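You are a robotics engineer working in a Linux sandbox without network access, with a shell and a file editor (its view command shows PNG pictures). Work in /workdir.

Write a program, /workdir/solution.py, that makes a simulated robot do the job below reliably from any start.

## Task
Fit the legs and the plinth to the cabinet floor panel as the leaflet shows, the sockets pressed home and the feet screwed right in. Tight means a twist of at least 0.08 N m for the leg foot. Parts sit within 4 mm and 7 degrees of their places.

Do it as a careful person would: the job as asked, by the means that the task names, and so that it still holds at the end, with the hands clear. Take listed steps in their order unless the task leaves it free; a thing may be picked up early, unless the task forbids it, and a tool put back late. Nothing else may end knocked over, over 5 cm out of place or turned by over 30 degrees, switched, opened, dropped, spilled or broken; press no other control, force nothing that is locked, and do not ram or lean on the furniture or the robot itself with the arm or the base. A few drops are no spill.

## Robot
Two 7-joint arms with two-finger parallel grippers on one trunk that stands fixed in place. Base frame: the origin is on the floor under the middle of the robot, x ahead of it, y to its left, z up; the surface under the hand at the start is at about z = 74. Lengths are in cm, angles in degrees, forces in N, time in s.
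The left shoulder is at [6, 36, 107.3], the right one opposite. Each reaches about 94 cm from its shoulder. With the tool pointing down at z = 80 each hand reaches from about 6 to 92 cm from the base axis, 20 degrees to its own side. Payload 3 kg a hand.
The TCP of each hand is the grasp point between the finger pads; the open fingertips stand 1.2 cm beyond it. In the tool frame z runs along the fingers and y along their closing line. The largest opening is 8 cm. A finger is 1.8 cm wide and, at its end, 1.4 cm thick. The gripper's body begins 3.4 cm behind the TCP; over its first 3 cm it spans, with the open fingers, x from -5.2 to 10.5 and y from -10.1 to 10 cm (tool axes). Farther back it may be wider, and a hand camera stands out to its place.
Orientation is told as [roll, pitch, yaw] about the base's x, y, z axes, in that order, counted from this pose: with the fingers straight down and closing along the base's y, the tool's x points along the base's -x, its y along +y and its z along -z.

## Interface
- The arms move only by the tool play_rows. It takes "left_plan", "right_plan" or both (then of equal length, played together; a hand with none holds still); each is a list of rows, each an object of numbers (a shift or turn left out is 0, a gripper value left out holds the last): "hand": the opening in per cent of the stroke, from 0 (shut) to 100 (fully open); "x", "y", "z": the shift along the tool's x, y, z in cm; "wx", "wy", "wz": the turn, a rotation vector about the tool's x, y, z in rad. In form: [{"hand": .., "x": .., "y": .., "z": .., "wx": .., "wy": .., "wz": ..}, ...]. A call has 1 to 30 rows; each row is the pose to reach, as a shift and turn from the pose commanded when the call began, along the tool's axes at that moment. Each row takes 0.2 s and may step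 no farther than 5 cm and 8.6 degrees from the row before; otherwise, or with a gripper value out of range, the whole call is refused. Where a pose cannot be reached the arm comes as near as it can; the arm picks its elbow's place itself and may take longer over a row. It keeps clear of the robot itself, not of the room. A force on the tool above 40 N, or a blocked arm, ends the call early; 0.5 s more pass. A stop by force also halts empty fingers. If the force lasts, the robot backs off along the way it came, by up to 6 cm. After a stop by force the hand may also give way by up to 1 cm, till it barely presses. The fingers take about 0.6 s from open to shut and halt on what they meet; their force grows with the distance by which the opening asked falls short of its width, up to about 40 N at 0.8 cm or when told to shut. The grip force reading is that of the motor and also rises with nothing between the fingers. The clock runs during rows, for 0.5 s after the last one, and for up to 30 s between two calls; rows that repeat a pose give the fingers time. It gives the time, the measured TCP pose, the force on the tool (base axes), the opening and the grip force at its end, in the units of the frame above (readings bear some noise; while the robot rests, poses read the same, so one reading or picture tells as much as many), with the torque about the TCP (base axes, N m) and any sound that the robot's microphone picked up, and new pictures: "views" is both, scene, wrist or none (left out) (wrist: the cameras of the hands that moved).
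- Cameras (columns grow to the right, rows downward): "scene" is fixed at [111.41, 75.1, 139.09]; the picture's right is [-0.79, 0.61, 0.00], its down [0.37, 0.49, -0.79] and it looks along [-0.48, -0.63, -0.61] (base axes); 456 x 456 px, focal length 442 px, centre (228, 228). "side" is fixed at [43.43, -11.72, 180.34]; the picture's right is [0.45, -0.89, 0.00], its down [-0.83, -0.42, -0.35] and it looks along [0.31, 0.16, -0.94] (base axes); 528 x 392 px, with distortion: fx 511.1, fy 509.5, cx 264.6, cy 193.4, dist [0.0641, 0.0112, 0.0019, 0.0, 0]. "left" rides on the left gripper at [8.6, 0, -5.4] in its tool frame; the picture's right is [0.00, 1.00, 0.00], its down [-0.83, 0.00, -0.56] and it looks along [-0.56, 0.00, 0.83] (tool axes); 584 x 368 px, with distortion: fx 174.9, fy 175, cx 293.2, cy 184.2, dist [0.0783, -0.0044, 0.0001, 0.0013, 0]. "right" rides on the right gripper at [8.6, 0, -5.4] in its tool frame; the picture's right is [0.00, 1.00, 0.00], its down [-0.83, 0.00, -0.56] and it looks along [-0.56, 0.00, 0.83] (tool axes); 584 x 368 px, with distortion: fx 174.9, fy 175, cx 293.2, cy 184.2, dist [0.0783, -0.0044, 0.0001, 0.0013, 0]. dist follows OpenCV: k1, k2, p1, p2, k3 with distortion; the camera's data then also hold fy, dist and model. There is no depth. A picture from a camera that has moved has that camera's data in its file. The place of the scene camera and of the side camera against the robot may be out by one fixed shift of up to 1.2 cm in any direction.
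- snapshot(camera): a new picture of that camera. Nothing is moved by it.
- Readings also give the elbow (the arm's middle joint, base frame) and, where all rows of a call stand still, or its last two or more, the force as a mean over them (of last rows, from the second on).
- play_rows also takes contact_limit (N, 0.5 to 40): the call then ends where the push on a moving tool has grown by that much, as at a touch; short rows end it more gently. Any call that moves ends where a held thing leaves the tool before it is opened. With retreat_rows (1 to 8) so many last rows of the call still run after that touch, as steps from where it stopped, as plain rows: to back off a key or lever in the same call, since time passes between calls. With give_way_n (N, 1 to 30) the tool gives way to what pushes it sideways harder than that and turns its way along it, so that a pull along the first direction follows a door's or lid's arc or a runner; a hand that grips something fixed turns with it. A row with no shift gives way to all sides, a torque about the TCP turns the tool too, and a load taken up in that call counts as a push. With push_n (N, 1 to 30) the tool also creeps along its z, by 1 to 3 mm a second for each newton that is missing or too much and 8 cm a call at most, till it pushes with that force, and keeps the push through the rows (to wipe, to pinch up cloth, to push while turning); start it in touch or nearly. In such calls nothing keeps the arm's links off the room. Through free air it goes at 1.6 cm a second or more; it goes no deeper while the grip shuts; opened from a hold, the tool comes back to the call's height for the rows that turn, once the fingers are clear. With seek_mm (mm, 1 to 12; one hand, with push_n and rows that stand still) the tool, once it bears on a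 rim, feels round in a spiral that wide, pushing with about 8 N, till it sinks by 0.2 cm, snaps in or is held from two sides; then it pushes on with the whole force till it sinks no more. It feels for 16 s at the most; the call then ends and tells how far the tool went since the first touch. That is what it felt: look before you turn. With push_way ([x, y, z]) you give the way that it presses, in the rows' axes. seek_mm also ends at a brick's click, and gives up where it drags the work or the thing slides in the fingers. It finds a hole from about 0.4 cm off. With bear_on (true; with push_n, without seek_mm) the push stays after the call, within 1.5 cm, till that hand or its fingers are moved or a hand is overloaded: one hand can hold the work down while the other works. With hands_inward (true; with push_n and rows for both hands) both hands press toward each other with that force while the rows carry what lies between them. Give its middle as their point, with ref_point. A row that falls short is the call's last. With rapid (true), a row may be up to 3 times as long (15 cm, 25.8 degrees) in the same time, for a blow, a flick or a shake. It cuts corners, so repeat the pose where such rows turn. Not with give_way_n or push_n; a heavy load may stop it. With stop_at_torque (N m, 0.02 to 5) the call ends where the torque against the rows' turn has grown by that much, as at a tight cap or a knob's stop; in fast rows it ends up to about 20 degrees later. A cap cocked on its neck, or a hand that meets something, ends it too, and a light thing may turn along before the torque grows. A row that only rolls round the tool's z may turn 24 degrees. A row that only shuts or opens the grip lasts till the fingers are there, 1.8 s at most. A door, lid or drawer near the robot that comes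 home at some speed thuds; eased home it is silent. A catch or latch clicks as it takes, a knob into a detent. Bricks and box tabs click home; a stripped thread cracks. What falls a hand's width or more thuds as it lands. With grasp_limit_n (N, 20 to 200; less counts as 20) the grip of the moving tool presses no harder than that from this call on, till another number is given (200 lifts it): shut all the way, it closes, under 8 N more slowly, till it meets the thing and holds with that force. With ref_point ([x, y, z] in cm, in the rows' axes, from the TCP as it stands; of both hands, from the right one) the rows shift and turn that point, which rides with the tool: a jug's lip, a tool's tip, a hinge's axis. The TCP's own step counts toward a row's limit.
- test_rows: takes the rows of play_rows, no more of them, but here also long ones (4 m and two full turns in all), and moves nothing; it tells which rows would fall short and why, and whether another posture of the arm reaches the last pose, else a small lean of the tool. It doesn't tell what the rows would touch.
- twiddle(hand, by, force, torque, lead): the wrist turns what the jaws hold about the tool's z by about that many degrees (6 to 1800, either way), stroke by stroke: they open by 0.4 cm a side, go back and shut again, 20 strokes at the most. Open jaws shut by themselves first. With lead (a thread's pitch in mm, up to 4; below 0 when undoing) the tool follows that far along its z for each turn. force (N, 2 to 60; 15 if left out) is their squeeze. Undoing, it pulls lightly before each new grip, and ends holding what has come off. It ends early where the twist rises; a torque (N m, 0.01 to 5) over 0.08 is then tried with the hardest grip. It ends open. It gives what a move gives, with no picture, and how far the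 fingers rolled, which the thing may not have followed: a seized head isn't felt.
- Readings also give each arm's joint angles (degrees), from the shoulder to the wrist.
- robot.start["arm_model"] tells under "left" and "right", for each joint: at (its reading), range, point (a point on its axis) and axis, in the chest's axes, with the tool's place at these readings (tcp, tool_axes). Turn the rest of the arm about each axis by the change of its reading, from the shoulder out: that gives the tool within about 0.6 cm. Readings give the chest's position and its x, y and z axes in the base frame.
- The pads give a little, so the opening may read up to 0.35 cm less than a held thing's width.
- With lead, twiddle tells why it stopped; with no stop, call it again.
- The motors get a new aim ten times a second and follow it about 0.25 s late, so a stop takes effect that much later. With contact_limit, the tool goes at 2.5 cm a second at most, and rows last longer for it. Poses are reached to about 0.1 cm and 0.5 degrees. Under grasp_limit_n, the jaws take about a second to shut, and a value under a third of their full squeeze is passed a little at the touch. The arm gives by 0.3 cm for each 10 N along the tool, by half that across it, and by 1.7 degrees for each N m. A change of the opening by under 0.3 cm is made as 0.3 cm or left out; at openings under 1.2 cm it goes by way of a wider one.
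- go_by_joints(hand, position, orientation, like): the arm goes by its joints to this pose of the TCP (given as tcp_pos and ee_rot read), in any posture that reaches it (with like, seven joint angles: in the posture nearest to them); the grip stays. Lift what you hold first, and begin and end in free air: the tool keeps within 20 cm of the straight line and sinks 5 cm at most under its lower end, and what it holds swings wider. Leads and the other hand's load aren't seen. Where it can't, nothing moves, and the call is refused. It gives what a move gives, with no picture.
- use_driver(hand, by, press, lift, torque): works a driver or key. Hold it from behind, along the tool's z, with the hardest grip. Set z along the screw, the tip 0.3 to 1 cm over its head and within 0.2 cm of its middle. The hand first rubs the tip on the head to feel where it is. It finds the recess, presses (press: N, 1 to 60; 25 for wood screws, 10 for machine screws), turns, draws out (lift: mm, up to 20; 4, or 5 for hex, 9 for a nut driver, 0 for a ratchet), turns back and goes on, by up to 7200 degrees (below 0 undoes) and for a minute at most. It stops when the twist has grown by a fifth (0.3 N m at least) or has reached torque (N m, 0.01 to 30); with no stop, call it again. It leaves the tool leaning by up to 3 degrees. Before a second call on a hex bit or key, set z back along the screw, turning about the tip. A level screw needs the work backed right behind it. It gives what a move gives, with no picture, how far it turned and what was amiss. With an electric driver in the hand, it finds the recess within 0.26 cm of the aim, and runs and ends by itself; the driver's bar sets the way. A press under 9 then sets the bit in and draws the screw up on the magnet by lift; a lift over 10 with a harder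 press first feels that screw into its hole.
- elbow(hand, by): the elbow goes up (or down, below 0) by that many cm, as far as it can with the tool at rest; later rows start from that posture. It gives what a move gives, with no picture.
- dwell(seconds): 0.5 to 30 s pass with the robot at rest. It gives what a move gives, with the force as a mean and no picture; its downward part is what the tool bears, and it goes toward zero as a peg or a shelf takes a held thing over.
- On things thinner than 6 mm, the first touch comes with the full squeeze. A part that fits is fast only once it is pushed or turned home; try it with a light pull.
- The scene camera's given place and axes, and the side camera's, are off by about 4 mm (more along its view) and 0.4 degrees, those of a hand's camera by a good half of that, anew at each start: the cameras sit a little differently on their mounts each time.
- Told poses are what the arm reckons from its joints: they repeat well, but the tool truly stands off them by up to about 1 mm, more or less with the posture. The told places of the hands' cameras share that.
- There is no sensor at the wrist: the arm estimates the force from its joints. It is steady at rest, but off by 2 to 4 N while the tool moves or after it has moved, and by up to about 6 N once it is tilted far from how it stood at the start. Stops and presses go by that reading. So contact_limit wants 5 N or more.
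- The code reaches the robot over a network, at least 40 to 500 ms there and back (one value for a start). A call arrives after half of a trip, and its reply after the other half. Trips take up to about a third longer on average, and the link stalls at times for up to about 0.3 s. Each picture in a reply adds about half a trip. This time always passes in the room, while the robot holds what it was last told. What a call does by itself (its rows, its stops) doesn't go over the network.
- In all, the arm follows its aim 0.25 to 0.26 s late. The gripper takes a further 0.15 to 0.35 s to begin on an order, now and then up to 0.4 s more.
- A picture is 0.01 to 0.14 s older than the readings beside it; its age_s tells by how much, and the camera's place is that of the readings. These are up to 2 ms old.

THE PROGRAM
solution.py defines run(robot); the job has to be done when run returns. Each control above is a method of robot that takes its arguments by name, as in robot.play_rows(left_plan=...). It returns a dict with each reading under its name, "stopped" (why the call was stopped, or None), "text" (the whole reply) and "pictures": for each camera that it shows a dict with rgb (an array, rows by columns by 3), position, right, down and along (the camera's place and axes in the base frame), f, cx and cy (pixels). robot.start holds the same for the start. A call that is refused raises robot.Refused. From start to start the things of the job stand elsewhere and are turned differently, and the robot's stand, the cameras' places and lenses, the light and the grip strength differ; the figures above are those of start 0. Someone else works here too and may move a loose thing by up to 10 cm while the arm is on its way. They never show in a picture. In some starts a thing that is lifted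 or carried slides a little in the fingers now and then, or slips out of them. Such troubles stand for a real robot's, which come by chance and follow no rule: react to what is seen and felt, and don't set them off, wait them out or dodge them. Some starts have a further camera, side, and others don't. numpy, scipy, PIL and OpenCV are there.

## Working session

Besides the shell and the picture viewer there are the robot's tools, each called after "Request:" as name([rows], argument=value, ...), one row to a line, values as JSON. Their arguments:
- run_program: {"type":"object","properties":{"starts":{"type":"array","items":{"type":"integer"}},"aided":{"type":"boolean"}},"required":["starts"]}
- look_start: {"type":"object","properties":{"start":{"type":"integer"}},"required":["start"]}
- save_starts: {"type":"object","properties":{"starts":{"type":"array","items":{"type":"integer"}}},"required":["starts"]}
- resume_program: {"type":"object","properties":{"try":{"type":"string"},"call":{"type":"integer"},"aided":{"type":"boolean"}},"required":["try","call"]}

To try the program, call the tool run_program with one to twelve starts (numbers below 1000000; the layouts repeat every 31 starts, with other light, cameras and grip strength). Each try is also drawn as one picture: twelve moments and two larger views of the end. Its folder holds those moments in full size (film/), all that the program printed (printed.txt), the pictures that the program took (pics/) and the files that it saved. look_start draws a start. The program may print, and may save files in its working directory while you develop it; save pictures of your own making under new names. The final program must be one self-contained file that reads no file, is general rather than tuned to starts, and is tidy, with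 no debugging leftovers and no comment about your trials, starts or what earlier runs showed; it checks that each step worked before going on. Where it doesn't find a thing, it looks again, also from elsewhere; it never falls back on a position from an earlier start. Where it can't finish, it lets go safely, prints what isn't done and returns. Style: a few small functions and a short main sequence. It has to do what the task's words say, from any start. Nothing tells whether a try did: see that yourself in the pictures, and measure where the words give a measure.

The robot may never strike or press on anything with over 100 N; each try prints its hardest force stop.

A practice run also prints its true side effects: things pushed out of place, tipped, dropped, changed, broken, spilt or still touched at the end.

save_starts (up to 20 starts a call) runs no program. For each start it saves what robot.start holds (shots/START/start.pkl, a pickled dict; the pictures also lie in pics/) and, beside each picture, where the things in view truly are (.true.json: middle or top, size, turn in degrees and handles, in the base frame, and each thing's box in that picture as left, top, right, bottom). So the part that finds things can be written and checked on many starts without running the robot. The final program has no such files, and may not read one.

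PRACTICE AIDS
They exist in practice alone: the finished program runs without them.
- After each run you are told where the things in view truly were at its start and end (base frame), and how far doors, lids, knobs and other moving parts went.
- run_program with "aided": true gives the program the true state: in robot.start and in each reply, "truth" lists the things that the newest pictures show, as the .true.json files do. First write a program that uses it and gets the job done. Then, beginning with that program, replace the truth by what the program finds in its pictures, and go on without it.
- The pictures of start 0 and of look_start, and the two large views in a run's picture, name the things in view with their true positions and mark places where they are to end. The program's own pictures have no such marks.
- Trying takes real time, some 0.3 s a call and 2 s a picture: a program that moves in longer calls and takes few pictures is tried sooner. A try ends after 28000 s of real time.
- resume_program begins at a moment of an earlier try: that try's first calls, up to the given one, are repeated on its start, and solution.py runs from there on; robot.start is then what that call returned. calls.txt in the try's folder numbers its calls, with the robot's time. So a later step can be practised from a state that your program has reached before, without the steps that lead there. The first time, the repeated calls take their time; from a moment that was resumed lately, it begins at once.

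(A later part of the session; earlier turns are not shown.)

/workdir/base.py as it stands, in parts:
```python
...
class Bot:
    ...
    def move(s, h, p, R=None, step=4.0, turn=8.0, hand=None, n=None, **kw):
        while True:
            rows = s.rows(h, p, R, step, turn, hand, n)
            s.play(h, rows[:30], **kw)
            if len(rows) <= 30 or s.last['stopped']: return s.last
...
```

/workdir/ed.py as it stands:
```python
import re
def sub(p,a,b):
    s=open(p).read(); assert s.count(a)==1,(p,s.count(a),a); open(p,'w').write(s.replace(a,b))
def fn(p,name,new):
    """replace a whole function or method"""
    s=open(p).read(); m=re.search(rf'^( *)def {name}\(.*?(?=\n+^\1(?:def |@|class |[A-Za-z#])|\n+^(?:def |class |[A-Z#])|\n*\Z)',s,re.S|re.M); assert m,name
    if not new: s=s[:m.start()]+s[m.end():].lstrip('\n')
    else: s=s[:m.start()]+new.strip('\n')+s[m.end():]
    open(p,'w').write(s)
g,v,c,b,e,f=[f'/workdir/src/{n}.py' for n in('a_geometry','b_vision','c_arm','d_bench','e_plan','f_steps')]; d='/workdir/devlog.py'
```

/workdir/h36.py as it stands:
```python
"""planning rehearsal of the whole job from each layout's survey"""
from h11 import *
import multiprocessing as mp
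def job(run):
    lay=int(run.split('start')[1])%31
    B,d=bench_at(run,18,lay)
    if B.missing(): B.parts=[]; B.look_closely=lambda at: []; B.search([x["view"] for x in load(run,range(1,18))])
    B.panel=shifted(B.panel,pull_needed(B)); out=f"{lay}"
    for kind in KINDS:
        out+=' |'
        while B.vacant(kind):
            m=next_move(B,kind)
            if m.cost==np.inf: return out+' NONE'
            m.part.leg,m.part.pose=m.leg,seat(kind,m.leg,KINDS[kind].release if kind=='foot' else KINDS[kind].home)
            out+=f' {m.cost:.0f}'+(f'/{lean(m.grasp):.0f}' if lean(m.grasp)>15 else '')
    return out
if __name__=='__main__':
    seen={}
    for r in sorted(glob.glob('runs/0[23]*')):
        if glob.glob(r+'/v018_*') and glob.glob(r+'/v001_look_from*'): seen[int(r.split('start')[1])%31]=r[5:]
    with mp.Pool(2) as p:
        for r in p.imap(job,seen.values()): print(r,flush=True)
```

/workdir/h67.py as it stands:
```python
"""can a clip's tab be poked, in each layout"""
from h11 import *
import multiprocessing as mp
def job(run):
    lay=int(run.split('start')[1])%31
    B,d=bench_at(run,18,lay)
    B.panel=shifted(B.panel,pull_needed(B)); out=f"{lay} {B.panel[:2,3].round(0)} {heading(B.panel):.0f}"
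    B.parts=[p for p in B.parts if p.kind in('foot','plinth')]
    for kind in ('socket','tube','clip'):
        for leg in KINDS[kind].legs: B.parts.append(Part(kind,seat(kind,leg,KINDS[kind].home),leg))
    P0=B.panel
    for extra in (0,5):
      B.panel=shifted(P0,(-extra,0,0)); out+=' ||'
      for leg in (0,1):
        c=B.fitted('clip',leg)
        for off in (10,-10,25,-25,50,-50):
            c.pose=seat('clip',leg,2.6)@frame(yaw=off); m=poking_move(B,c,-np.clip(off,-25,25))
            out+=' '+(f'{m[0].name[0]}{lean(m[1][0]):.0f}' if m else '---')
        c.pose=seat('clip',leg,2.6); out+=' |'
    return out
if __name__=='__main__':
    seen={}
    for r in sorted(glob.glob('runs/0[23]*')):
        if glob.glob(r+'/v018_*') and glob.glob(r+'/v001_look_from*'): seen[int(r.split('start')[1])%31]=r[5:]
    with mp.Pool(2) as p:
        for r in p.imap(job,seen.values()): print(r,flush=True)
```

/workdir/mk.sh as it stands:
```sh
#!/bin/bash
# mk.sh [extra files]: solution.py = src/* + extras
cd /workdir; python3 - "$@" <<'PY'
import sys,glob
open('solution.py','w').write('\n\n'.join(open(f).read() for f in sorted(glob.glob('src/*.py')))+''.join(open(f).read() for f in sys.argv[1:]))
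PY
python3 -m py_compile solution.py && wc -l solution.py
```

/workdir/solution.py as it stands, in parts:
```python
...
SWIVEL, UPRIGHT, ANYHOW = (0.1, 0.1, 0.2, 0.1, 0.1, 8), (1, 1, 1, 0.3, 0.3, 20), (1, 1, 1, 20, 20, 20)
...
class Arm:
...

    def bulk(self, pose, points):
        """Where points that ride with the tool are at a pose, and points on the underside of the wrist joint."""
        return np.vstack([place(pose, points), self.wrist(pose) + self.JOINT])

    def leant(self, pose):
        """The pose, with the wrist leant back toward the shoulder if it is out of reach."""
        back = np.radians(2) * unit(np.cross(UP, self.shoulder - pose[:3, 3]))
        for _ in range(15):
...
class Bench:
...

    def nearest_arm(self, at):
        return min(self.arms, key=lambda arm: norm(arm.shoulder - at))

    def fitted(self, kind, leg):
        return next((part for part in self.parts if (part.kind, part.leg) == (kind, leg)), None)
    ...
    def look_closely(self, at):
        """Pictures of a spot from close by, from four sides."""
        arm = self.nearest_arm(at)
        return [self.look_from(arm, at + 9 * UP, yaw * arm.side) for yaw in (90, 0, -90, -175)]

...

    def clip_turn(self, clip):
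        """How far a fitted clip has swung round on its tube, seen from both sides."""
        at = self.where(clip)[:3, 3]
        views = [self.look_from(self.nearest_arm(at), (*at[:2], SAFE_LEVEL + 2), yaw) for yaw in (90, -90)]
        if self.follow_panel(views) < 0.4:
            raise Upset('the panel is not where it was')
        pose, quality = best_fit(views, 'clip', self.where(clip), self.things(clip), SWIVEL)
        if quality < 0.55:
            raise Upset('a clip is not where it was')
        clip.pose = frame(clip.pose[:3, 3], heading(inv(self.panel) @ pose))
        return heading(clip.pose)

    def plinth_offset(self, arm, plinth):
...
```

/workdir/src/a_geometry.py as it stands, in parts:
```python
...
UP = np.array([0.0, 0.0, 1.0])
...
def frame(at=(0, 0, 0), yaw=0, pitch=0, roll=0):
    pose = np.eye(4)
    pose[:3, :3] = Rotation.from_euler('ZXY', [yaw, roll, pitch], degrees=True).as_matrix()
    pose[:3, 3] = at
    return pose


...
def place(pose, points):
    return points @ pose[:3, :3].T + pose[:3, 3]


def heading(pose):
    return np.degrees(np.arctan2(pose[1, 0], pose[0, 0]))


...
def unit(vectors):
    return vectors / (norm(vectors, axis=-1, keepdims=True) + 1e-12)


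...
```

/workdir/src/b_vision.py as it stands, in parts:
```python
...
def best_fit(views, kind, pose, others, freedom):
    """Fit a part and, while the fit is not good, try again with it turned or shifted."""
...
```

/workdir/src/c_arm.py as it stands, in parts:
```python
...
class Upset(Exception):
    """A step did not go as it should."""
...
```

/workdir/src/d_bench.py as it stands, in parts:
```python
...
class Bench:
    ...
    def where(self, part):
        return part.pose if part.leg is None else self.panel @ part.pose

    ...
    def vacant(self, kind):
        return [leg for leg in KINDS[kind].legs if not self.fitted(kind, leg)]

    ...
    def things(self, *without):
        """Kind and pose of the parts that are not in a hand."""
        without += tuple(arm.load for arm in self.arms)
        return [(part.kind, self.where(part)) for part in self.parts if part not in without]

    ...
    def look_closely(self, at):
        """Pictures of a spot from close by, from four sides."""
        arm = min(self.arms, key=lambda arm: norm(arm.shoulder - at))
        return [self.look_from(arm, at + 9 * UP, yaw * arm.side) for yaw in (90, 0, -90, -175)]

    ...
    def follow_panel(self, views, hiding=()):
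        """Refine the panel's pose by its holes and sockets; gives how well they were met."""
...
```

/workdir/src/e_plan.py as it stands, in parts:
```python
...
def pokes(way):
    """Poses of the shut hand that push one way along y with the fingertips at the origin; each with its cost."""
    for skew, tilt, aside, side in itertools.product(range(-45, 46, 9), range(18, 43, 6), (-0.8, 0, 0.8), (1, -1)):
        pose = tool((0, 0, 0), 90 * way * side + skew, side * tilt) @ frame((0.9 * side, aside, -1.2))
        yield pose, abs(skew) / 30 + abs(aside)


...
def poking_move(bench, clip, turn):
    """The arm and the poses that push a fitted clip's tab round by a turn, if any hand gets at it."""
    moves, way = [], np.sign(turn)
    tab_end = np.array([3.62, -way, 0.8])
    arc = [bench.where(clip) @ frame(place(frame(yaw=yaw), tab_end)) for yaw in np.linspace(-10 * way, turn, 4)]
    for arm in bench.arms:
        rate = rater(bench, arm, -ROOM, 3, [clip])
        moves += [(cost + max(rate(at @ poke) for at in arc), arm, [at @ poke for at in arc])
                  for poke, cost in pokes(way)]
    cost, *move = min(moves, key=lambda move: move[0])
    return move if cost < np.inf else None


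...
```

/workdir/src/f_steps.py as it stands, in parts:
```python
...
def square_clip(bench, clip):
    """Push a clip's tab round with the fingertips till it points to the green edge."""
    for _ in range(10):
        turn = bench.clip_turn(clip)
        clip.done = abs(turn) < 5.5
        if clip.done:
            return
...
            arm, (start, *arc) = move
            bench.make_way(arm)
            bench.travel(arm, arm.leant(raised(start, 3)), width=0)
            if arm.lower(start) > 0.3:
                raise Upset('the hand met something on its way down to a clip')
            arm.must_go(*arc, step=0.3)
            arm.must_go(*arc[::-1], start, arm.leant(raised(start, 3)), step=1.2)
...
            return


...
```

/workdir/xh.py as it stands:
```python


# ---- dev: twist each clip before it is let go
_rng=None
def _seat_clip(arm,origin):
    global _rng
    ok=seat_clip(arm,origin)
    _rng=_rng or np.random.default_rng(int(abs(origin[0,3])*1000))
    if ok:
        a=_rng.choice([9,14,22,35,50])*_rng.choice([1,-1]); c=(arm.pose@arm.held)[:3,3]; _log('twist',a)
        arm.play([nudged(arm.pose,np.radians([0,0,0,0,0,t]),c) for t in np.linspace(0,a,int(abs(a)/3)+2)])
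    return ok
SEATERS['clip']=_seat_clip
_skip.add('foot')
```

Request:
run_program(starts=[420,421,424,425,427,430], aided=true)

```text
start 420: the program ran to its end; ended at 729 s after 395 calls; force stops 0; side effects: none; picture: runs/039_start420/film.png
truly, at the start (base frame, cm): cabinet floor panel middle [71.2, 8.1, 74.9], turned -88.0 degrees; leg tube middle [85.6, -13.1, 80.2], turned -94.0 degrees; leg tube middle [85.2, -19.0, 80.2], turned -94.0 degrees; leg tube middle [84.8, -25.0, 80.2], turned -94.0 degrees; leg tube middle [84.4, -31.0, 80.2], turned -94.0 degrees; plinth clip middle [81.8, 40.3, 77.1], turned -82.0 degrees; plinth clip middle [83.0, 31.4, 77.1], turned -82.0 degrees; plinth middle [73.5, 46.3, 83.6], turned 8.0 degrees; leg socket middle [65.1, 38.0, 77.1], turned -82.0 degrees; leg foot middle [66.8, -15.9, 76.1], turned -94.0 degrees; leg socket middle [66.3, 29.1, 77.1], turned -82.0 degrees; leg foot middle [64.8, -33.7, 75.8], turned 8.0 degrees; leg socket middle [73.0, 39.1, 77.1], turned -82.0 degrees; leg foot middle [75.8, -16.4, 76.1], turned -94.0 degrees; leg socket middle [74.2, 30.2, 77.1], turned -82.0 degrees; leg foot middle [75.2, -26.4, 76.1], turned -94.0 degrees
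truly, at the end (base frame, cm): cabinet floor panel middle [65.6, 9.0, 74.9], turned -84.0 degrees; leg tube middle [56.8, -0.7, 82.0], turned -85.0 degrees; leg tube middle [55.0, 16.7, 82.0], turned -86.0 degrees; leg tube middle [73.9, 1.0, 82.0], turned -84.0 degrees; leg tube middle [72.2, 18.4, 82.0], turned -85.0 degrees; plinth clip middle [73.0, 18.5, 79.1], turned -83.0 degrees; plinth clip middle [74.7, 1.1, 79.1], turned -82.0 degrees; plinth middle [73.5, 46.3, 83.6], turned 8.0 degrees; leg socket middle [72.2, 18.5, 76.6], turned -84.0 degrees; leg foot middle [66.8, -15.9, 76.1], turned -94.0 degrees; leg socket middle [56.8, -0.8, 76.5], turned -84.0 degrees; leg foot middle [64.8, -33.7, 75.8], turned 8.0 degrees; leg socket middle [73.9, 0.9, 76.5], turned 96.0 degrees; leg foot middle [75.8, -16.4, 76.1], turned -94.0 degrees; leg socket middle [55.1, 16.8, 76.6], turned -84.0 degrees; leg foot middle [75.2, -26.4, 76.1], turned -94.0 degrees
Stopping: test over.
Not done: 4 x foot, 1 x plinth.

start 421: the program ran to its end; ended at 765 s after 372 calls; force stops 0; side effects: none; picture: runs/039_start421/film.png
truly, at the start (base frame, cm): cabinet floor panel middle [71.3, 7.1, 74.9], turned -87.0 degrees; leg tube middle [81.9, -11.7, 80.2], turned -89.0 degrees; leg tube middle [82.1, -17.7, 80.2], turned -89.0 degrees; leg tube middle [82.2, -23.7, 80.2], turned -89.0 degrees; leg tube middle [82.3, -29.7, 80.2], turned -89.0 degrees; plinth clip middle [84.3, 40.9, 77.1], turned -89.0 degrees; plinth clip middle [84.6, 31.9, 77.1], turned -88.0 degrees; plinth middle [76.8, 47.8, 83.6], turned 2.0 degrees; leg socket middle [67.4, 40.5, 77.1], turned -88.0 degrees; leg foot middle [63.5, -16.0, 76.1], turned -89.0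 degrees; leg socket middle [67.7, 31.5, 77.1], turned -88.0 degrees; leg foot middle [69.5, -33.8, 75.8], turned 18.0 degrees; leg socket middle [75.4, 40.7, 77.1], turned -88.0 degrees; leg foot middle [72.5, -15.9, 76.1], turned -89.0 degrees; leg socket middle [75.7, 31.7, 77.1], turned -88.0 degrees; leg foot middle [72.7, -25.9, 76.1], turned -89.0 degrees
truly, at the end (base frame, cm): cabinet floor panel middle [66.8, 7.6, 74.9], turned -86.0 degrees; leg tube middle [57.8, -1.9, 82.0], turned -85.0 degrees; leg tube middle [73.6, 16.9, 82.0], turned -86.0 degrees; leg tube middle [56.5, 15.7, 82.0], turned -27.0 degrees; leg tube middle [74.9, -0.6, 82.0], turned -24.0 degrees; plinth clip middle [74.5, 16.9, 79.1], turned -85.0 degrees; plinth clip middle [75.7, -0.5, 79.1], turned -86.0 degrees; plinth middle [76.8, 47.8, 83.6], turned 2.0 degrees; leg socket middle [73.7, 16.9, 76.6], turned -86.0 degrees; leg foot middle [63.5, -16.0, 76.1], turned -89.0 degrees; leg socket middle [57.8, -1.9, 76.6], turned -86.0 degrees; leg foot middle [69.5, -33.8, 75.8], turned 18.0 degrees; leg socket middle [74.9, -0.6, 76.5], turned 94.0 degrees; leg foot middle [72.5, -15.9, 76.1], turned -89.0 degrees; leg socket middle [56.5, 15.7, 76.6], turned -86.0 degrees; leg foot middle [72.7, -25.9, 76.1], turned -89.0 degrees
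Stopping: test over.
Not done: 4 x foot, 1 x plinth.

start 424: the program ran to its end; ended at 677 s after 360 calls; force stops 0; side effects: none; picture: runs/039_start424/film.png
truly, at the start (base frame, cm): cabinet floor panel middle [72.4, 9.3, 74.9], turned -95.0 degrees; leg tube middle [80.5, -11.9, 80.2], turned -81.0 degrees; leg tube middle [81.5, -17.8, 80.2], turned -81.0 degrees; leg tube middle [82.4, -23.7, 80.2], turned -81.0 degrees; leg tube middle [83.4, -29.7, 80.2], turned -81.0 degrees; plinth clip middle [82.5, 42.2, 77.1], turned -92.0 degrees; plinth clip middle [82.2, 33.2, 77.1], turned -92.0 degrees; plinth middle [75.4, 49.6, 83.6], turned -2.0 degrees; leg socket middle [65.6, 42.8, 77.1], turned -92.0 degrees; leg foot middle [62.9, -18.8, 76.1], turned -81.0 degrees; leg socket middle [65.3, 33.8, 77.1], turned -92.0 degrees; leg foot middle [64.5, -28.6, 76.1], turned -81.0 degrees; leg socket middle [73.6, 42.6, 77.1], turned -92.0 degrees; leg foot middle [71.8, -17.3, 76.1], turned -81.0 degrees; leg socket middle [73.3, 33.6, 77.1], turned -92.0 degrees; leg foot middle [73.3, -27.2, 76.1], turned -81.0 degrees
truly, at the end (base frame, cm): cabinet floor panel middle [63.8, 10.4, 74.9], turned -91.0 degrees; leg tube middle [71.4, 19.1, 82.0], turned -91.0 degrees; leg tube middle [54.0, 1.7, 82.0], turned -91.0 degrees; leg tube middle [54.2, 19.4, 82.0], turned -93.0 degrees; leg tube middle [71.2, 1.5, 82.0], turned -32.0 degrees; plinth clip middle [72.3, 19.1, 79.1], turned -90.0 degrees; plinth clip middle [71.8, 2.2, 79.1], turned -41.0 degrees; plinth middle [75.4, 49.6, 83.6], turned -2.0 degrees; leg socket middle [71.4, 19.1, 76.6], turned -91.0 degrees; leg foot middle [62.9, -18.8, 76.1], turned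 -81.0 degrees; leg socket middle [54.2, 19.4, 76.6], turned -91.0 degrees; leg foot middle [64.5, -28.6, 76.1], turned -81.0 degrees; leg socket middle [71.2, 1.5, 76.6], turned 89.0 degrees; leg foot middle [71.8, -17.3, 76.1], turned -81.0 degrees; leg socket middle [54.0, 1.7, 76.5], turned -91.0 degrees; leg foot middle [73.3, -27.2, 76.1], turned -81.0 degrees
Stopping: test over.
Not done: 1 x clip, 4 x foot, 1 x plinth.

start 425: the program ran to its end; ended at 862 s after 454 calls; force stops 0; side effects: none; picture: runs/039_start425/film.png
truly, at the start (base frame, cm): cabinet floor panel middle [72.7, 11.9, 74.9], turned -90.0 degrees; leg tube middle [82.2, -11.5, 80.2], turned -81.0 degrees; leg tube middle [83.1, -17.4, 80.2], turned -81.0 degrees; leg tube middle [84.0, -23.3, 80.2], turned -81.0 degrees; leg tube middle [85.0, -29.2, 80.2], turned -81.0 degrees; plinth clip middle [76.7, 42.2, 77.1], turned -89.0 degrees; plinth clip middle [76.8, 33.2, 77.1], turned -89.0 degrees; plinth middle [69.2, 49.2, 83.6], turned 1.0 degrees; leg socket middle [59.8, 42.0, 77.1], turned -89.0 degrees; leg foot middle [64.5, -18.2, 76.1], turned -81.0 degrees; leg socket middle [59.9, 33.0, 77.1], turned -89.0 degrees; leg foot middle [66.1, -28.1, 76.1], turned -81.0 degrees; leg socket middle [67.8, 42.1, 77.1], turned -89.0 degrees; leg foot middle [73.4, -16.9, 76.1], turned -81.0 degrees; leg socket middle [67.9, 33.1, 77.1], turned -89.0 degrees; leg foot middle [75.0, -26.7, 76.1], turned -81.0 degrees
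truly, at the end (base frame, cm): cabinet floor panel middle [68.6, 12.5, 74.9], turned -88.0 degrees; leg tube middle [59.1, 3.5, 82.0], turned -86.0 degrees; leg tube middle [58.7, 21.1, 82.0], turned -88.0 degrees; leg tube middle [76.3, 3.9, 82.0], turned -30.0 degrees; leg tube middle [75.8, 21.5, 82.0], turned -28.0 degrees; plinth clip middle [76.7, 21.4, 79.1], turned -94.0 degrees; plinth clip middle [77.2, 4.0, 79.1], turned -87.0 degrees; plinth middle [69.2, 49.2, 83.6], turned 1.0 degrees; leg socket middle [76.3, 3.9, 76.6], turned 92.0 degrees; leg foot middle [64.5, -18.2, 76.1], turned -81.0 degrees; leg socket middle [59.1, 3.4, 76.6], turned -88.0 degrees; leg foot middle [66.1, -28.1, 76.1], turned -81.0 degrees; leg socket middle [75.9, 21.5, 76.6], turned -88.0 degrees; leg foot middle [73.4, -16.9, 76.1], turned -81.0 degrees; leg socket middle [58.7, 21.1, 76.6], turned -88.0 degrees; leg foot middle [75.0, -26.7, 76.1], turned -81.0 degrees
Trouble: the left hand did not get there: stopped in row 4 (left hand): the held thing left the tool.
Trouble: the left hand did not get there: stopped in row 5 (left hand): the held thing left the tool.
Stopping: test over.
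Not done: 4 x foot, 1 x plinth.

start 427: the program ran to its end; ended at 670 s after 375 calls; force stops 0; side effects: none; picture: runs/039_start427/film.png
truly, at the start (base frame, cm): cabinet floor panel middle [72.7, 14.1, 74.9], turned -88.0 degrees; leg tube middle [82.7, -6.1, 80.2], turned -89.0 degrees; leg tube middle [82.8, -12.1, 80.2], turned -89.0 degrees; leg tube middle [82.8, -18.1, 80.2], turned -89.0 degrees; leg tube middle [82.9, -24.1, 80.2], turned -89.0 degrees; plinth clip middle [81.8, 45.3, 77.1], turned -106.0 degrees; plinth clip middle [79.4, 36.7, 77.1], turned -106.0 degrees; plinth middle [76.6, 54.1, 83.6], turned -16.0 degrees; leg socket middle [65.5, 49.9, 77.1], turned -106.0 degrees; leg foot middle [64.2, -10.3, 76.1], turned -89.0 degrees; leg socket middle [63.1, 41.2, 77.1], turned -106.0 degrees; leg foot middle [64.4, -20.3, 76.1], turned -89.0 degrees; leg socket middle [73.2, 47.7, 77.1], turned -106.0 degrees; leg foot middle [73.2, -10.2, 76.1], turned -89.0 degrees; leg socket middle [70.8, 39.1, 77.1], turned -106.0 degrees; leg foot middle [75.7, -29.5, 75.7], turned 54.0 degrees
truly, at the end (base frame, cm): cabinet floor panel middle [67.3, 14.9, 74.9], turned -86.0 degrees; leg tube middle [58.3, 5.4, 82.0], turned -87.0 degrees; leg tube middle [56.8, 23.0, 82.1], turned -88.0 degrees; leg tube middle [74.1, 24.2, 82.0], turned -86.0 degrees; leg tube middle [75.5, 6.7, 82.0], turned -86.0 degrees; plinth clip middle [74.9, 24.2, 79.1], turned -88.0 degrees; plinth clip middle [76.3, 6.8, 79.1], turned -86.0 degrees; plinth middle [76.6, 54.1, 83.6], turned -16.0 degrees; leg socket middle [74.1, 24.2, 76.5], turned -86.0 degrees; leg foot middle [64.2, -10.3, 76.1], turned -89.0 degrees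; leg socket middle [58.3, 5.4, 76.5], turned -86.0 degrees; leg foot middle [64.4, -20.3, 76.1], turned -89.0 degrees; leg socket middle [75.4, 6.7, 76.6], turned 94.0 degrees; leg foot middle [73.2, -10.2, 76.1], turned -89.0 degrees; leg socket middle [56.9, 22.9, 76.6], turned -86.0 degrees; leg foot middle [75.7, -29.5, 75.7], turned 54.0 degrees
Stopping: test over.
Not done: 4 x foot, 1 x plinth.

start 430: the program ran to its end; ended at 1518 s after 734 calls; force stops 0; side effects: none; picture: runs/039_start430/film.png
truly, at the start (base frame, cm): cabinet floor panel middle [71.1, 7.0, 74.9], turned -89.0 degrees; leg tube middle [84.5, -11.3, 80.2], turned -89.0 degrees; leg tube middle [84.6, -17.3, 80.2], turned -89.0 degrees; leg tube middle [84.6, -23.3, 80.2], turned -89.0 degrees; leg tube middle [84.7, -29.3, 80.2], turned -89.0 degrees; plinth clip middle [81.9, 37.4, 77.1], turned -92.0 degrees; plinth clip middle [81.6, 28.4, 77.1], turned -92.0 degrees; plinth middle [74.7, 44.7, 83.6], turned -2.0 degrees; leg socket middle [65.0, 38.0, 77.1], turned -92.0 degrees; leg foot middle [66.1, -15.5, 76.1], turned -89.0 degrees; leg socket middle [64.7, 29.0, 77.1], turned -92.0 degrees; leg foot middle [66.2, -25.5, 76.1], turned -89.0 degrees; leg socket middle [73.0, 37.7, 77.1], turned -92.0 degrees; leg foot middle [75.1, -15.4, 76.1], turned -89.0 degrees; leg socket middle [72.7, 28.7, 77.1], turned -92.0 degrees; leg foot middle [75.2, -25.4, 76.1], turned -89.0 degrees
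truly, at the end (base frame, cm): cabinet floor panel middle [63.6, 7.9, 74.9], turned -84.0 degrees; leg tube middle [54.8, -1.8, 82.0], turned -84.0 degrees; leg tube middle [53.0, 15.8, 82.0], turned -84.0 degrees; leg tube middle [71.8, -0.1, 82.1], turned -84.0 degrees; leg tube middle [70.1, 17.4, 82.0], turned -84.0 degrees; plinth clip middle [71.0, 17.5, 79.1], turned -85.0 degrees; plinth clip middle [72.7, 0.0, 79.2], turned -80.0 degrees; plinth middle [74.7, 44.7, 83.6], turned -2.0 degrees; leg socket middle [70.2, 17.4, 76.5], turned -84.0 degrees; leg foot middle [66.1, -15.5, 76.1], turned -89.0 degrees; leg socket middle [54.8, -1.8, 76.5], turned -84.0 degrees; leg foot middle [66.2, -25.5, 76.1], turned -89.0 degrees; leg socket middle [71.9, -0.1, 76.6], turned -84.0 degrees; leg foot middle [75.1, -15.4, 76.1], turned -89.0 degrees; leg socket middle [53.0, 15.7, 76.5], turned -84.0 degrees; leg foot middle [75.2, -25.4, 76.1], turned -89.0 degrees
Trouble: the left hand did not get there: stopped in row 3 (left hand): the held thing left the tool.
Trouble: the left hand did not get there: stopped in row 7 (left hand): the held thing left the tool.
Trouble: a tube lay badly.
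Trouble: the hand met something on its way down to a clip.
Trouble: the hand met something on its way down to a clip.
Trouble: the hand met something on its way down to a clip.
Stopping: test over.
Not done: 4 x foot, 1 x plinth.
```

```bash
cd /workdir; for s in 420 421 424 425 427 430; do echo == $s; grep -E " twist -?[0-9]|clip_turn v|poking|slide_panel|UPSET|leant on|inspect False" runs/039_start$s/log.txt | sed -E 's/ +/ /g; s/err\[[^]]*\]//' | cut -c1-130 | head -32; done
```

```text
== 420
168s #85 slide_panel [-3.25 0. 0. ]
505s #296 twist -50
542s #315 twist 9
556s #324 clip_turn v75 leg 1 76.3  yaw125.7 lean0.0/0
556s #324 poking_move none
586s #338 slide_panel [-2.5 0. 0. ]
607s #346 clip_turn v80 leg 1 -49.8  yaw-0.2 lean0.0/0
607s #346 poking_move right 25.0 lean 30 slack 9.0 roll 3 at [75.64 -3.98 79.79]
646s #361 clip_turn v82 leg 1 -22.3  yaw0.2 lean0.0/0
646s #361 poking_move right 22.3 lean 30 slack 2.8 roll 30 at [77.78 -2.63 79.79]
683s #376 clip_turn v84 leg 1 4.8  yaw2.3 lean0.0/0
697s #382 clip_turn v86 leg 0 7.2  yaw-1.2 lean0.0/0
697s #382 poking_move left -7.2 lean 30 slack 10.6 roll -30 at [75.89 22.33 79.79]
723s #393 clip_turn v88 leg 0 3.8  yaw2.3 lean0.0/0
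== 421
185s #83 slide_panel [-4. 0. 0.]
554s #284 twist -35
596s #305 twist 9
620s #316 clip_turn v75 leg 1 -35.1  yaw0.1 lean0.0/0
620s #316 poking_move right 25.0 lean 30 slack 5.7 roll 18 at [77.81 -5.23 79.8 ]
649s #327 clip_turn v77 leg 1 -9.0  yaw0.2 lean0.0/0
649s #327 poking_move right 9.0 lean 30 slack 2.8 roll 25 at [79.16 -3.87 79.8 ]
677s #338 clip_turn v79 leg 1 -1.3  yaw-1.1 lean0.0/0
697s #346 clip_turn v81 leg 0 66.8  yaw57.0 lean0.0/0
697s #346 poking_move left -25.0 lean 30 slack 18.5 roll 11 at [72.89 22.29 79.8 ]
725s #357 clip_turn v83 leg 0 9.7  yaw0.0 lean0.0/0
725s #357 poking_move left -9.7 lean 30 slack 9.4 roll -28 at [77.25 20.85 79.8 ]
753s #368 clip_turn v85 leg 0 0.1  yaw-0.7 lean0.0/0
== 424
166s #81 slide_panel [-4.5 0. 0. ]
502s #276 twist 50
537s #294 twist 9
552s #303 clip_turn v75 leg 1 48.1  yaw-1.2 lean0.0/0
552s #303 poking_move none
574s #315 slide_panel [-2.5 0. 0. ]
588s #321 clip_turn v80 leg 1 48.7  yaw-1.3 lean0.0/0
588s #321 poking_move none
612s #333 slide_panel [-1.94 0. 0. ]
626s #339 clip_turn v85 leg 1 48.0  yaw-1.5 lean0.0/0
626s #339 poking_move none
641s #345 clip_turn v87 leg 0 8.4  yaw-0.1 lean0.0/0
641s #345 poking_move left -8.4 lean 30 slack 10.3 roll -35 at [75.33 22.48 79.79]
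668s #356 clip_turn v89 leg 0 0.7  yaw0.0 lean0.0/0
== 425
154s #82 slide_panel [-3.5 0. 0. ]
170s #91 UPSET the left hand did not get there: stopped in row 4 (left hand): the held thing left the tool must_go <- travel
329s #162 UPSET the left hand did not get there: stopped in row 5 (left hand): the held thing left the tool must_go <- pick <- fit
757s #403 twist -14
790s #422 twist -9
803s #431 clip_turn v111 leg 1 -14.4  yaw0.1 lean0.0/0
803s #431 poking_move right 14.4 lean 36 slack 2.3 roll 15 at [80.03 0.25 79.64]
842s #446 clip_turn v113 leg 1 1.9  yaw0.5 lean0.0/0
856s #452 clip_turn v115 leg 0 -4.8  yaw0.7 lean0.0/0
== 427
156s #82 slide_panel [-3. 0. 0.]
490s #293 twist -22
522s #312 twist 14
536s #321 clip_turn v75 leg 1 -21.5  yaw-0.3 lean0.0/0
536s #321 poking_move none
568s #335 slide_panel [-2.5 0. 0. ]
585s #342 clip_turn v80 leg 1 -21.5  yaw-0.0 lean0.0/0
585s #342 poking_move right 21.5 lean 36 slack 1.7 roll 18 at [78.94 2.66 79.64]
621s #356 clip_turn v82 leg 1 -0.1  yaw0.4 lean0.0/0
635s #362 clip_turn v84 leg 0 14.3  yaw0.8 lean0.0/0
635s #362 poking_move left -14.3 lean 30 slack 8.6 roll -38 at [77.48 28.16 79.79]
663s #373 clip_turn v86 leg 0 -2.4  yaw0.0 lean0.0/0
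== 430
166s #83 slide_panel [-4. 0. 0.]
253s #134 UPSET the left hand did not get there: stopped in row 3 (left hand): the held thing left the tool must_go <- travel
482s #234 UPSET the left hand did not get there: stopped in row 7 (left hand): the held thing left the tool must_go <- travel
640s #297 UPSET a tube lay badly fit_parts <- fit_parts <- assemble
978s #487 twist 50
1011s #505 twist -35
1034s #516 clip_turn v135 leg 1 86.7  yaw32.5 lean0.0/0
1034s #516 poking_move none
1061s #529 slide_panel [-2.5 0. 0. ]
1070s #534 clip_turn v140 leg 1 53.9  yaw-0.1 lean0.0/0
1070s #534 poking_move none
1096s #547 slide_panel [-1.94 0. 0. ]
1105s #552 clip_turn v145 leg 1 54.5  yaw1.3 lean0.0/0
1105s #552 poking_move right -25.0 lean 42 slack 1.6 roll -134 at [71.41 4.88 79.49]
1113s #555 go {'contact_limit': 8} [71.78, 5.1, 80.59] F [-1.1, -0.7, 2.8] w 0.0 {'the right forearm leant on something, up to 36 
1113s #555 UPSET the hand met something on its way down to a clip square_clip <- assemble
1115s #556 grip {} [71.79, 5.09, 80.6] F [-1.2, -0.6, 2.6] w 1.4 {'the right forearm leant on something, up to 37 N': '', 'hardest
1116s #557 go {} [71.47, 5.01, 84.52] F [0.0, -1.1, 2.1] w 1.4 {'the right forearm leant on something, up to 37 N': '', 'hardest p
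1192s #592 clip_turn v159 leg 1 54.4  yaw1.2 lean0.0/0
1192s #592 poking_move right -25.0 lean 42 slack 1.6 roll -134 at [71.42 4.88 79.49]
1201s #595 go {'contact_limit': 8} [71.58, 5.08, 80.17] F [0.1, -0.2, 4.5] w 0.0 {'the right forearm leant on something, up to 25 
1201s #595 UPSET the hand met something on its way down to a clip square_clip <- assemble
1202s #596 go {} [71.53, 5.07, 80.17] F [0.0, 0.1, 4.4] w 0.0 {'the right forearm leant on something, up to 25 N': '', 'hardest pr
1203s #597 go {} [71.51, 5.03, 80.18] F [0.2, 0.5, 4.1] w 0.0 {'the right forearm leant on something, up to 17 N': '', 'hardest pr
1204s #598 grip {} [71.51, 4.98, 80.14] F [-0.6, 0.9, 3.3] w 1.4 {'the right forearm leant on something, up to 11 N': '', 'hardest
1206s #599 go {} [71.45, 4.95, 84.86] F [-0.8, -1.0, 0.8] w 1.4 {'the right forearm leant on something, up to 9 N': '', 'hardest p
1282s #634 clip_turn v173 leg 1 54.6  yaw1.4 lean0.0/0
1282s #634 poking_move right -25.0 lean 42 slack 1.7 roll -134 at [71.39 4.88 79.49]
1291s #637 go {'contact_limit': 8} [71.74, 5.31, 81.17] F [-0.7, -2.3, 1.7] w 0.0 row 8 (right hand): the arm was blocked (f {'the
1292s #638 go {'contact_limit': 8} [71.83, 5.38, 81.24] F [-0.1, -1.7, 1.3] w 0.0 row 5 (right hand): the arm was blocked (f {'the
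1292s #638 UPSET the hand met something on its way down to a clip square_clip <- assemble
1294s #639 grip {} [71.87, 5.34, 81.26] F [-0.4, -1.1, 1.6] w 1.4 {'the right forearm leant on something, up to 10 N': '', 'hardes
```

```bash
cd /workdir && export OMP_NUM_THREADS=1 && python3 - <<'E'
from ed import *
fn(b,'clip_turn','''
    def clip_turn(self, clip):
        """How far a fitted clip has swung round on its tube."""
        views = self.look_closely(self.where(clip)[:3, 3] + 5 * UP)
        if self.follow_panel(views) < 0.4:
            raise Upset('the panel is not where it was')
        pose, quality = best_fit(views, 'clip', self.where(clip), self.things(clip), SWIVEL)
        if quality < 0.55:
            raise Upset('a clip is not where it was')
        clip.pose = frame(clip.pose[:3, 3], heading(inv(self.panel) @ pose))
        return heading(clip.pose)
''')
sub(b,'''    def nearest_arm(self, at):
        return min(self.arms, key=lambda arm: norm(arm.shoulder - at))

''','')
sub(b,"arm = self.nearest_arm(at)","arm = min(self.arms, key=lambda arm: norm(arm.shoulder - at))")
fn(c,'bulk','''
    def bulk(self, pose, points):
        """Where points that ride with the tool are at a pose, and points under the wrist joint and its fork."""
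        wrist = self.wrist(pose)
        fork = wrist + 9.5 * unit(np.cross(pose[:3, 2], wrist - pose[:3, 3]))
        return np.vstack([place(pose, points), wrist + self.JOINT, fork + 0.7 * self.JOINT])
''')
sub(e,"range(18, 43, 6)","(24, 30, 36)")
sub(e,'''                  for poke, cost in pokes(way)]
    cost, *move = min(moves, key=lambda move: move[0])
    return move if cost < np.inf else None''','''                  for poke, cost in pokes(way)]
    cost, *move = min(moves, key=lambda move: move[0])
    return move if cost < 9 else None''')
sub(f,"abs(turn) < 5.5","abs(turn) < 5")
E
python3 h36.py > /tmp/h36_new.txt; python3 h59.py > /tmp/h59_new.txt; diff /tmp/h36_old.txt /tmp/h36_new.txt; diff <(sed 's/ [0-9]*s$//; s/-0\. / 0. /' /tmp/h59_old.txt) <(sed 's/ [0-9]*s$//;s/-0\. / 0. /' /tmp/h59_new.txt); python3 h67.py | sed 's/  */ /g' | cut -c1-150 | head -20
```

```text
6c6
< 17 | 0 0 2 3 | 2 0 0 1 1 | 1 3 | 1 0 0 2 | 0
---
> 17 | 0 0 2 3 | 2 0 0 1 1 | 1 3 | 1 0 0 1 | 0
23c23
< 22 | 0 0 2 3 | 2 0 1 0 1 | 1 2 | 1 1 0 0 | 0
---
> 22 | 0 0 2 2 | 2 0 1 0 1 | 1 2 | 1 1 0 0 | 0
28c28
< 27 | 0 0 2 3 | 2 0 1 1 1 | 1 3 | 0 0 0 0 | 0
---
> 27 | 0 0 2 3 | 2 0 1 1 1 | 1 3 | 1 0 0 0 | 0
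10 [68. 10.] -2 || l30 --- l30 --- l30 --- | l30 r30 l30 r30 --- r30 | || l30 r36 l30 --- l30 --- | l30 r30 l30 r30 --- r30 |
12 [67. 7.] -4 || l30 --- l30 --- l30 --- | l30 r30 l30 r30 --- r30 | || l30 r36 l30 l36 l30 --- | l30 r30 l30 r30 --- r30 |
13 [69. 14.] -6 || l30 l30 l30 l36 l30 --- | l30 r30 --- r30 --- r30 | || l30 l30 l30 l36 l30 --- | l30 r30 l30 r30 --- r30 |
14 [67. 8.] -3 || l30 l36 l36 l36 l30 --- | l30 r30 l30 r30 --- r30 | || l30 l30 l30 l36 l30 --- | l30 r24 l30 r30 --- r30 |
16 [70. 13.] -0 || l30 l36 l30 --- l30 --- | l30 --- --- r36 --- r30 | || l30 l30 l30 l36 l36 --- | l30 r30 l30 r30 --- r30 |
17 [68. 8.] 2 || l30 --- l30 l36 l30 --- | l30 r30 l30 r30 --- r30 | || l30 l36 l30 l36 l30 --- | l30 r30 l30 r30 --- r30 |
19 [68. 9.] -11 || l30 l30 l30 --- l30 --- | --- r30 l30 r30 --- r30 | || l30 l30 l30 l30 l36 --- | l30 r30 l30 r30 r36 r30 |
2 [68. 11.] 0 || l30 --- l30 l36 l30 --- | l30 r30 l30 r30 --- r30 | || l30 l36 l30 l36 l30 --- | l30 r30 l30 r30 --- r30 |
3 [69. 11.] -0 || l30 --- l30 l36 l36 --- | l30 r30 l30 r36 --- r30 | || l30 l30 l30 l36 l36 --- | l30 r30 l30 r36 --- r30 |
5 [69. 14.] -3 || l30 l36 l30 l36 l36 --- | l36 r30 l36 r30 --- r30 | || l30 l36 l30 l30 l30 --- | l30 r30 l30 r30 --- r30 |
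7 [68. 8.] -2 || l30 l30 l30 --- l30 --- | l30 r30 l30 r30 --- r30 | || l30 l30 l36 --- l30 --- | l30 r30 l30 r30 --- r30 |
9 [68. 7.] -4 || l30 --- l30 --- l30 --- | l30 r30 --- r30 --- r30 | || l30 r30 l30 l36 l30 --- | l30 r24 l30 r30 --- r30 |
0 [69. 11.] 4 || l30 l36 l30 --- l36 --- | l30 --- l36 r36 --- r30 | || l30 l30 l30 --- l30 --- | l30 r30 l30 r30 --- r30 |
1 [70. 13.] -0 || l30 l36 l30 --- l30 --- | l30 --- --- --- --- r30 | || l30 l30 l30 l36 l36 --- | l30 r30 l30 r30 --- r30 |
4 [67. 7.] 1 || l30 --- l30 l36 l30 --- | l30 r30 l30 r30 --- r30 | || l30 l30 l30 l36 l30 --- | l24 r30 l30 r30 --- r30 |
11 [68. 7.] 1 || l30 l36 l30 --- l36 --- | l30 r30 --- r30 --- r30 | || l30 l30 l30 --- l30 --- | l30 r30 l30 r30 --- r30 |
15 [68. 8.] 0 || l30 --- l30 --- l30 --- | l30 r30 --- r30 --- r30 | || l30 l30 l30 l36 l30 --- | l24 r30 l30 r30 --- r30 |
6 [69. 10.] 5 || l30 l36 l30 --- l30 --- | l30 --- l30 r36 --- r30 | || l30 l30 l30 l36 l36 --- | l30 r30 l30 r30 --- r30 |
8 [67. 7.] -2 || l30 l30 l30 --- l30 --- | l30 r30 l36 r30 --- r30 | || l30 r30 l30 l36 l30 --- | l30 r30 l30 r30 --- r30 |
18 [67. 7.] 3 || l24 --- l30 l36 l30 --- | l30 r30 l30 r30 --- r30 | || l30 l36 l30 --- l30 --- | l30 r30 l30 r30 --- r30 |
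```

```bash
cd /workdir && diff -r src_v8 src | head -330
```

```text
diff -r src_v8/b_vision.py src/b_vision.py
294c294
< UPRIGHT, ANYHOW = (1, 1, 1, 0.3, 0.3, 20), (1, 1, 1, 20, 20, 20)
---
> SWIVEL, UPRIGHT, ANYHOW = (0.1, 0.1, 0.2, 0.1, 0.1, 8), (1, 1, 1, 0.3, 0.3, 20), (1, 1, 1, 20, 20, 20)
diff -r src_v8/c_arm.py src/c_arm.py
13a14
>     JOINT = np.array([(x, y, np.hypot(x, y) ** 2 / 15 - 7.5) for x in range(-6, 7, 3) for y in range(-6, 7, 3)])
40a42,47
>     def wrist(self, pose):
>         """The middle of the wrist joint, which stands off the tool's axis toward the shoulder."""
>         behind, along = place(pose, -self.HAND_LENGTH * UP), pose[:3, 2]
>         back = self.shoulder - behind
>         return behind + self.WRIST_OFFSET * unit(back - back @ along * along)
> 
43,45c50,56
<         wrist = place(pose, -self.HAND_LENGTH * UP) - self.shoulder
<         along = wrist @ pose[:3, 2]
<         return self.STRETCH - np.hypot(along, np.sqrt(wrist @ wrist - along ** 2) - self.WRIST_OFFSET)
---
>         return self.STRETCH - norm(self.wrist(pose) - self.shoulder)
> 
>     def bulk(self, pose, points):
>         """Where points that ride with the tool are at a pose, and points under the wrist joint and its fork."""
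>         wrist = self.wrist(pose)
>         fork = wrist + 9.5 * unit(np.cross(pose[:3, 2], wrist - pose[:3, 3]))
>         return np.vstack([place(pose, points), wrist + self.JOINT, fork + 0.7 * self.JOINT])
diff -r src_v8/d_bench.py src/d_bench.py
54,56c54,55
<     def clearance(self, heights, pose, points):
<         """How far the points, held at the pose, stay above a map of heights."""
<         points = place(pose, points)
---
>     def clearance(self, heights, points):
>         """How far the points stay above a map of heights."""
75c74,75
<         level = max(pose[2, 3] - self.clearance(heights, pose, points) + 3 for pose in arm.way(arm.pose, [goal], 1.5))
---
>         way = arm.way(arm.pose, [goal], 1.5)
>         level = max(pose[2, 3] - self.clearance(heights, arm.bulk(pose, points)) for pose in way) + 3
98a99
>         rise = max(3 - self.clearance(self.heights(1.5), place(pose, hand_points(8))), 0)
100c101
<             self.travel(arm, arm.leant(raised(pose, max(3 - self.clearance(self.heights(1.5), pose, hand_points(8)), 0))))
---
>             self.travel(arm, arm.leant(raised(pose, rise)))
201,203c202,207
<         """How well the pictures show a part where it should be."""
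<         pose, quality = fit_part(views, part.kind, self.where(part), self.things(part), FIXED)
<         return quality * (norm((pose - self.where(part))[:3, 3]) < 0.45)
---
>         """How well the pictures show a part where it should be. A fitted clip may have swung round."""
>         before = self.where(part)
>         if part.kind == 'clip' and part.leg is not None:
>             return best_fit(views, 'clip', before, self.things(part), SWIVEL)[1] - 0.12
>         pose, quality = fit_part(views, part.kind, before, self.things(part), FIXED)
>         return quality * (norm((pose - before)[:3, 3]) < 0.45)
221,225c225,234
<     def askew(self, clip, views):
<         """Whether a fitted clip has swung round on its tube."""
<         poses = [self.where(clip) @ frame(yaw=yaw) for yaw in range(0, 360, 15)]
<         scores = [fit_part(views, 'clip', pose, self.things(clip), FIXED)[1] for pose in poses]
<         return max(scores) > scores[0] + 0.07
---
>     def clip_turn(self, clip):
>         """How far a fitted clip has swung round on its tube."""
>         views = self.look_closely(self.where(clip)[:3, 3] + 5 * UP)
>         if self.follow_panel(views) < 0.4:
>             raise Upset('the panel is not where it was')
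>         pose, quality = best_fit(views, 'clip', self.where(clip), self.things(clip), SWIVEL)
>         if quality < 0.55:
>             raise Upset('a clip is not where it was')
>         clip.pose = frame(clip.pose[:3, 3], heading(inv(self.panel) @ pose))
>         return heading(clip.pose)
277c286
<                 part.done = part.kind != 'clip' or not self.askew(part, views)
---
>                 part.done = part.kind != 'clip' or not self.vacant('plinth')
diff -r src_v8/e_plan.py src/e_plan.py
34a35,41
> def pokes(way):
>     """Poses of the shut hand that push one way along y with the fingertips at the origin; each with its cost."""
>     for skew, tilt, aside, side in itertools.product(range(-45, 46, 9), (24, 30, 36), (-0.8, 0, 0.8), (1, -1)):
>         pose = tool((0, 0, 0), 90 * way * side + skew, side * tilt) @ frame((0.9 * side, aside, -1.2))
>         yield pose, abs(skew) / 30 + abs(aside)
> 
> 
40c47,48
<         if pose[2, 2] > -np.cos(np.radians(55)) or bench.clearance(near, pose, points) < 0.05:
---
>         bulk = arm.bulk(pose, points)
>         if pose[2, 2] > -np.cos(np.radians(55)) or bench.clearance(near, bulk) < 0.05:
48c56
<                 + (bench.clearance(far, pose, points) < 0))
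---
>                 + (bench.clearance(far, bulk) < 0))
148a157,169
> def poking_move(bench, clip, turn):
>     """The arm and the poses that push a fitted clip's tab round by a turn, if any hand gets at it."""
>     moves, way = [], np.sign(turn)
>     tab_end = np.array([3.62, -way, 0.8])
>     arc = [bench.where(clip) @ frame(place(frame(yaw=yaw), tab_end)) for yaw in np.linspace(-10 * way, turn, 4)]
>     for arm in bench.arms:
>         rate = rater(bench, arm, -ROOM, 3, [clip])
>         moves += [(cost + max(rate(at @ poke) for at in arc), arm, [at @ poke for at in arc])
>                   for poke, cost in pokes(way)]
>     cost, *move = min(moves, key=lambda move: move[0])
>     return move if cost < 9 else None
> 
> 
158a180,192
> def free_shift(bench, by):
>     """As much of a shift as keeps the panel clear of other things and its legs over the table."""
>     loose = [(part.kind, part.pose) for part in bench.parts if part.leg is None]
>     heights, rim = bench.MAP.heights(loose, 0.3, bench.ground), points_of('panel')
>     leading = rim[rim @ bench.panel[:3, :3].T @ unit(np.array(by)) > 11]
> 
>     def free(shift):
>         panel = shifted(bench.panel, shift)
>         borne = bench.table[bench.MAP.cells(place(panel, np.array([(LEGS[2][0] - 1, 0, 0)])))].all()
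>         return borne and bench.clearance(heights, place(panel, leading)) > -0.1
>     return max(itertools.takewhile(free, np.linspace((0, 0, 0), by, 19)), key=norm, default=np.zeros(3))
> 
> 
160,168c194,199
<     """The shift that takes the panel away from a part wedged beside it, as far as the table is free."""
<     x, y, _ = place(inv(bench.panel), middle(part.kind, part.pose))
<     wedged = abs(x) < PANEL_HALF[0] + 2 and -0.5 < abs(y) - PANEL_HALF[1] < 4.2
<     loose = [(other.kind, other.pose) for other in bench.parts if other.leg is None]
<     heights = bench.MAP.heights(loose, 0.3, bench.ground)
<     far_side = points_of('panel')[points_of('panel')[:, 1] * np.sign(y) < -11]
<     shifts = np.outer(np.arange(0, 4.6, 0.25) * wedged, -np.sign(y) * bench.panel[:3, 1])
<     free = itertools.takewhile(lambda by: bench.clearance(heights, shifted(bench.panel, by), far_side) > -0.1, shifts)
<     return max(free, key=norm, default=shifts[0])
---
>     """The shift that takes the panel away from a part wedged beside or behind it."""
>     own = place(inv(bench.panel), middle(part.kind, part.pose))[:2]
>     gaps = abs(own) - PANEL_HALF
>     axis = gaps.argmax()
>     wedged = -0.5 < gaps.max() < 4.2 and gaps.min() < 2 and (axis == 1 or own[0] > 0)
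>     return free_shift(bench, -4.5 * np.sign(own[axis]) * bench.panel[:3, axis]) if wedged else np.zeros(3)
diff -r src_v8/f_steps.py src/f_steps.py
284a285,303
> def square_clip(bench, clip):
>     """Push a clip's tab round with the fingertips till it points to the green edge."""
>     for _ in range(10):
>         turn = bench.clip_turn(clip)
>         clip.done = abs(turn) < 5
>         if clip.done:
>             return
>         if move := poking_move(bench, clip, -np.clip(turn, -25, 25)):
>             arm, (start, *arc) = move
>             bench.make_way(arm)
>             bench.travel(arm, arm.leant(raised(start, 3)), width=0)
>             if arm.lower(start) > 0.3:
>                 raise Upset('the hand met something on its way down to a clip')
>             arm.must_go(*arc, step=0.3)
>             arm.must_go(*arc[::-1], start, arm.leant(raised(start, 3)), step=1.2)
>         elif not slide_panel(bench, free_shift(bench, (-2.5, 0, 0))):
>             return
> 
> 
316c335
< FINISHERS = {'foot': screw_in, 'plinth': centre_plinth}
---
> FINISHERS = {'clip': square_clip, 'foot': screw_in, 'plinth': centre_plinth}
```

```bash
cd /workdir && python3 - <<'E'
from ed import *
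sub(b,"part.kind != 'clip' or not self.vacant('plinth')","part.kind != 'clip' or part.done and not self.vacant('plinth')")
E
sed -i "s/\[9,14,22,35,50\]/[7,10,15,22,35]/" xh.py && ./mk.sh devlog.py xh.py
```

```text
1755 solution.py
```

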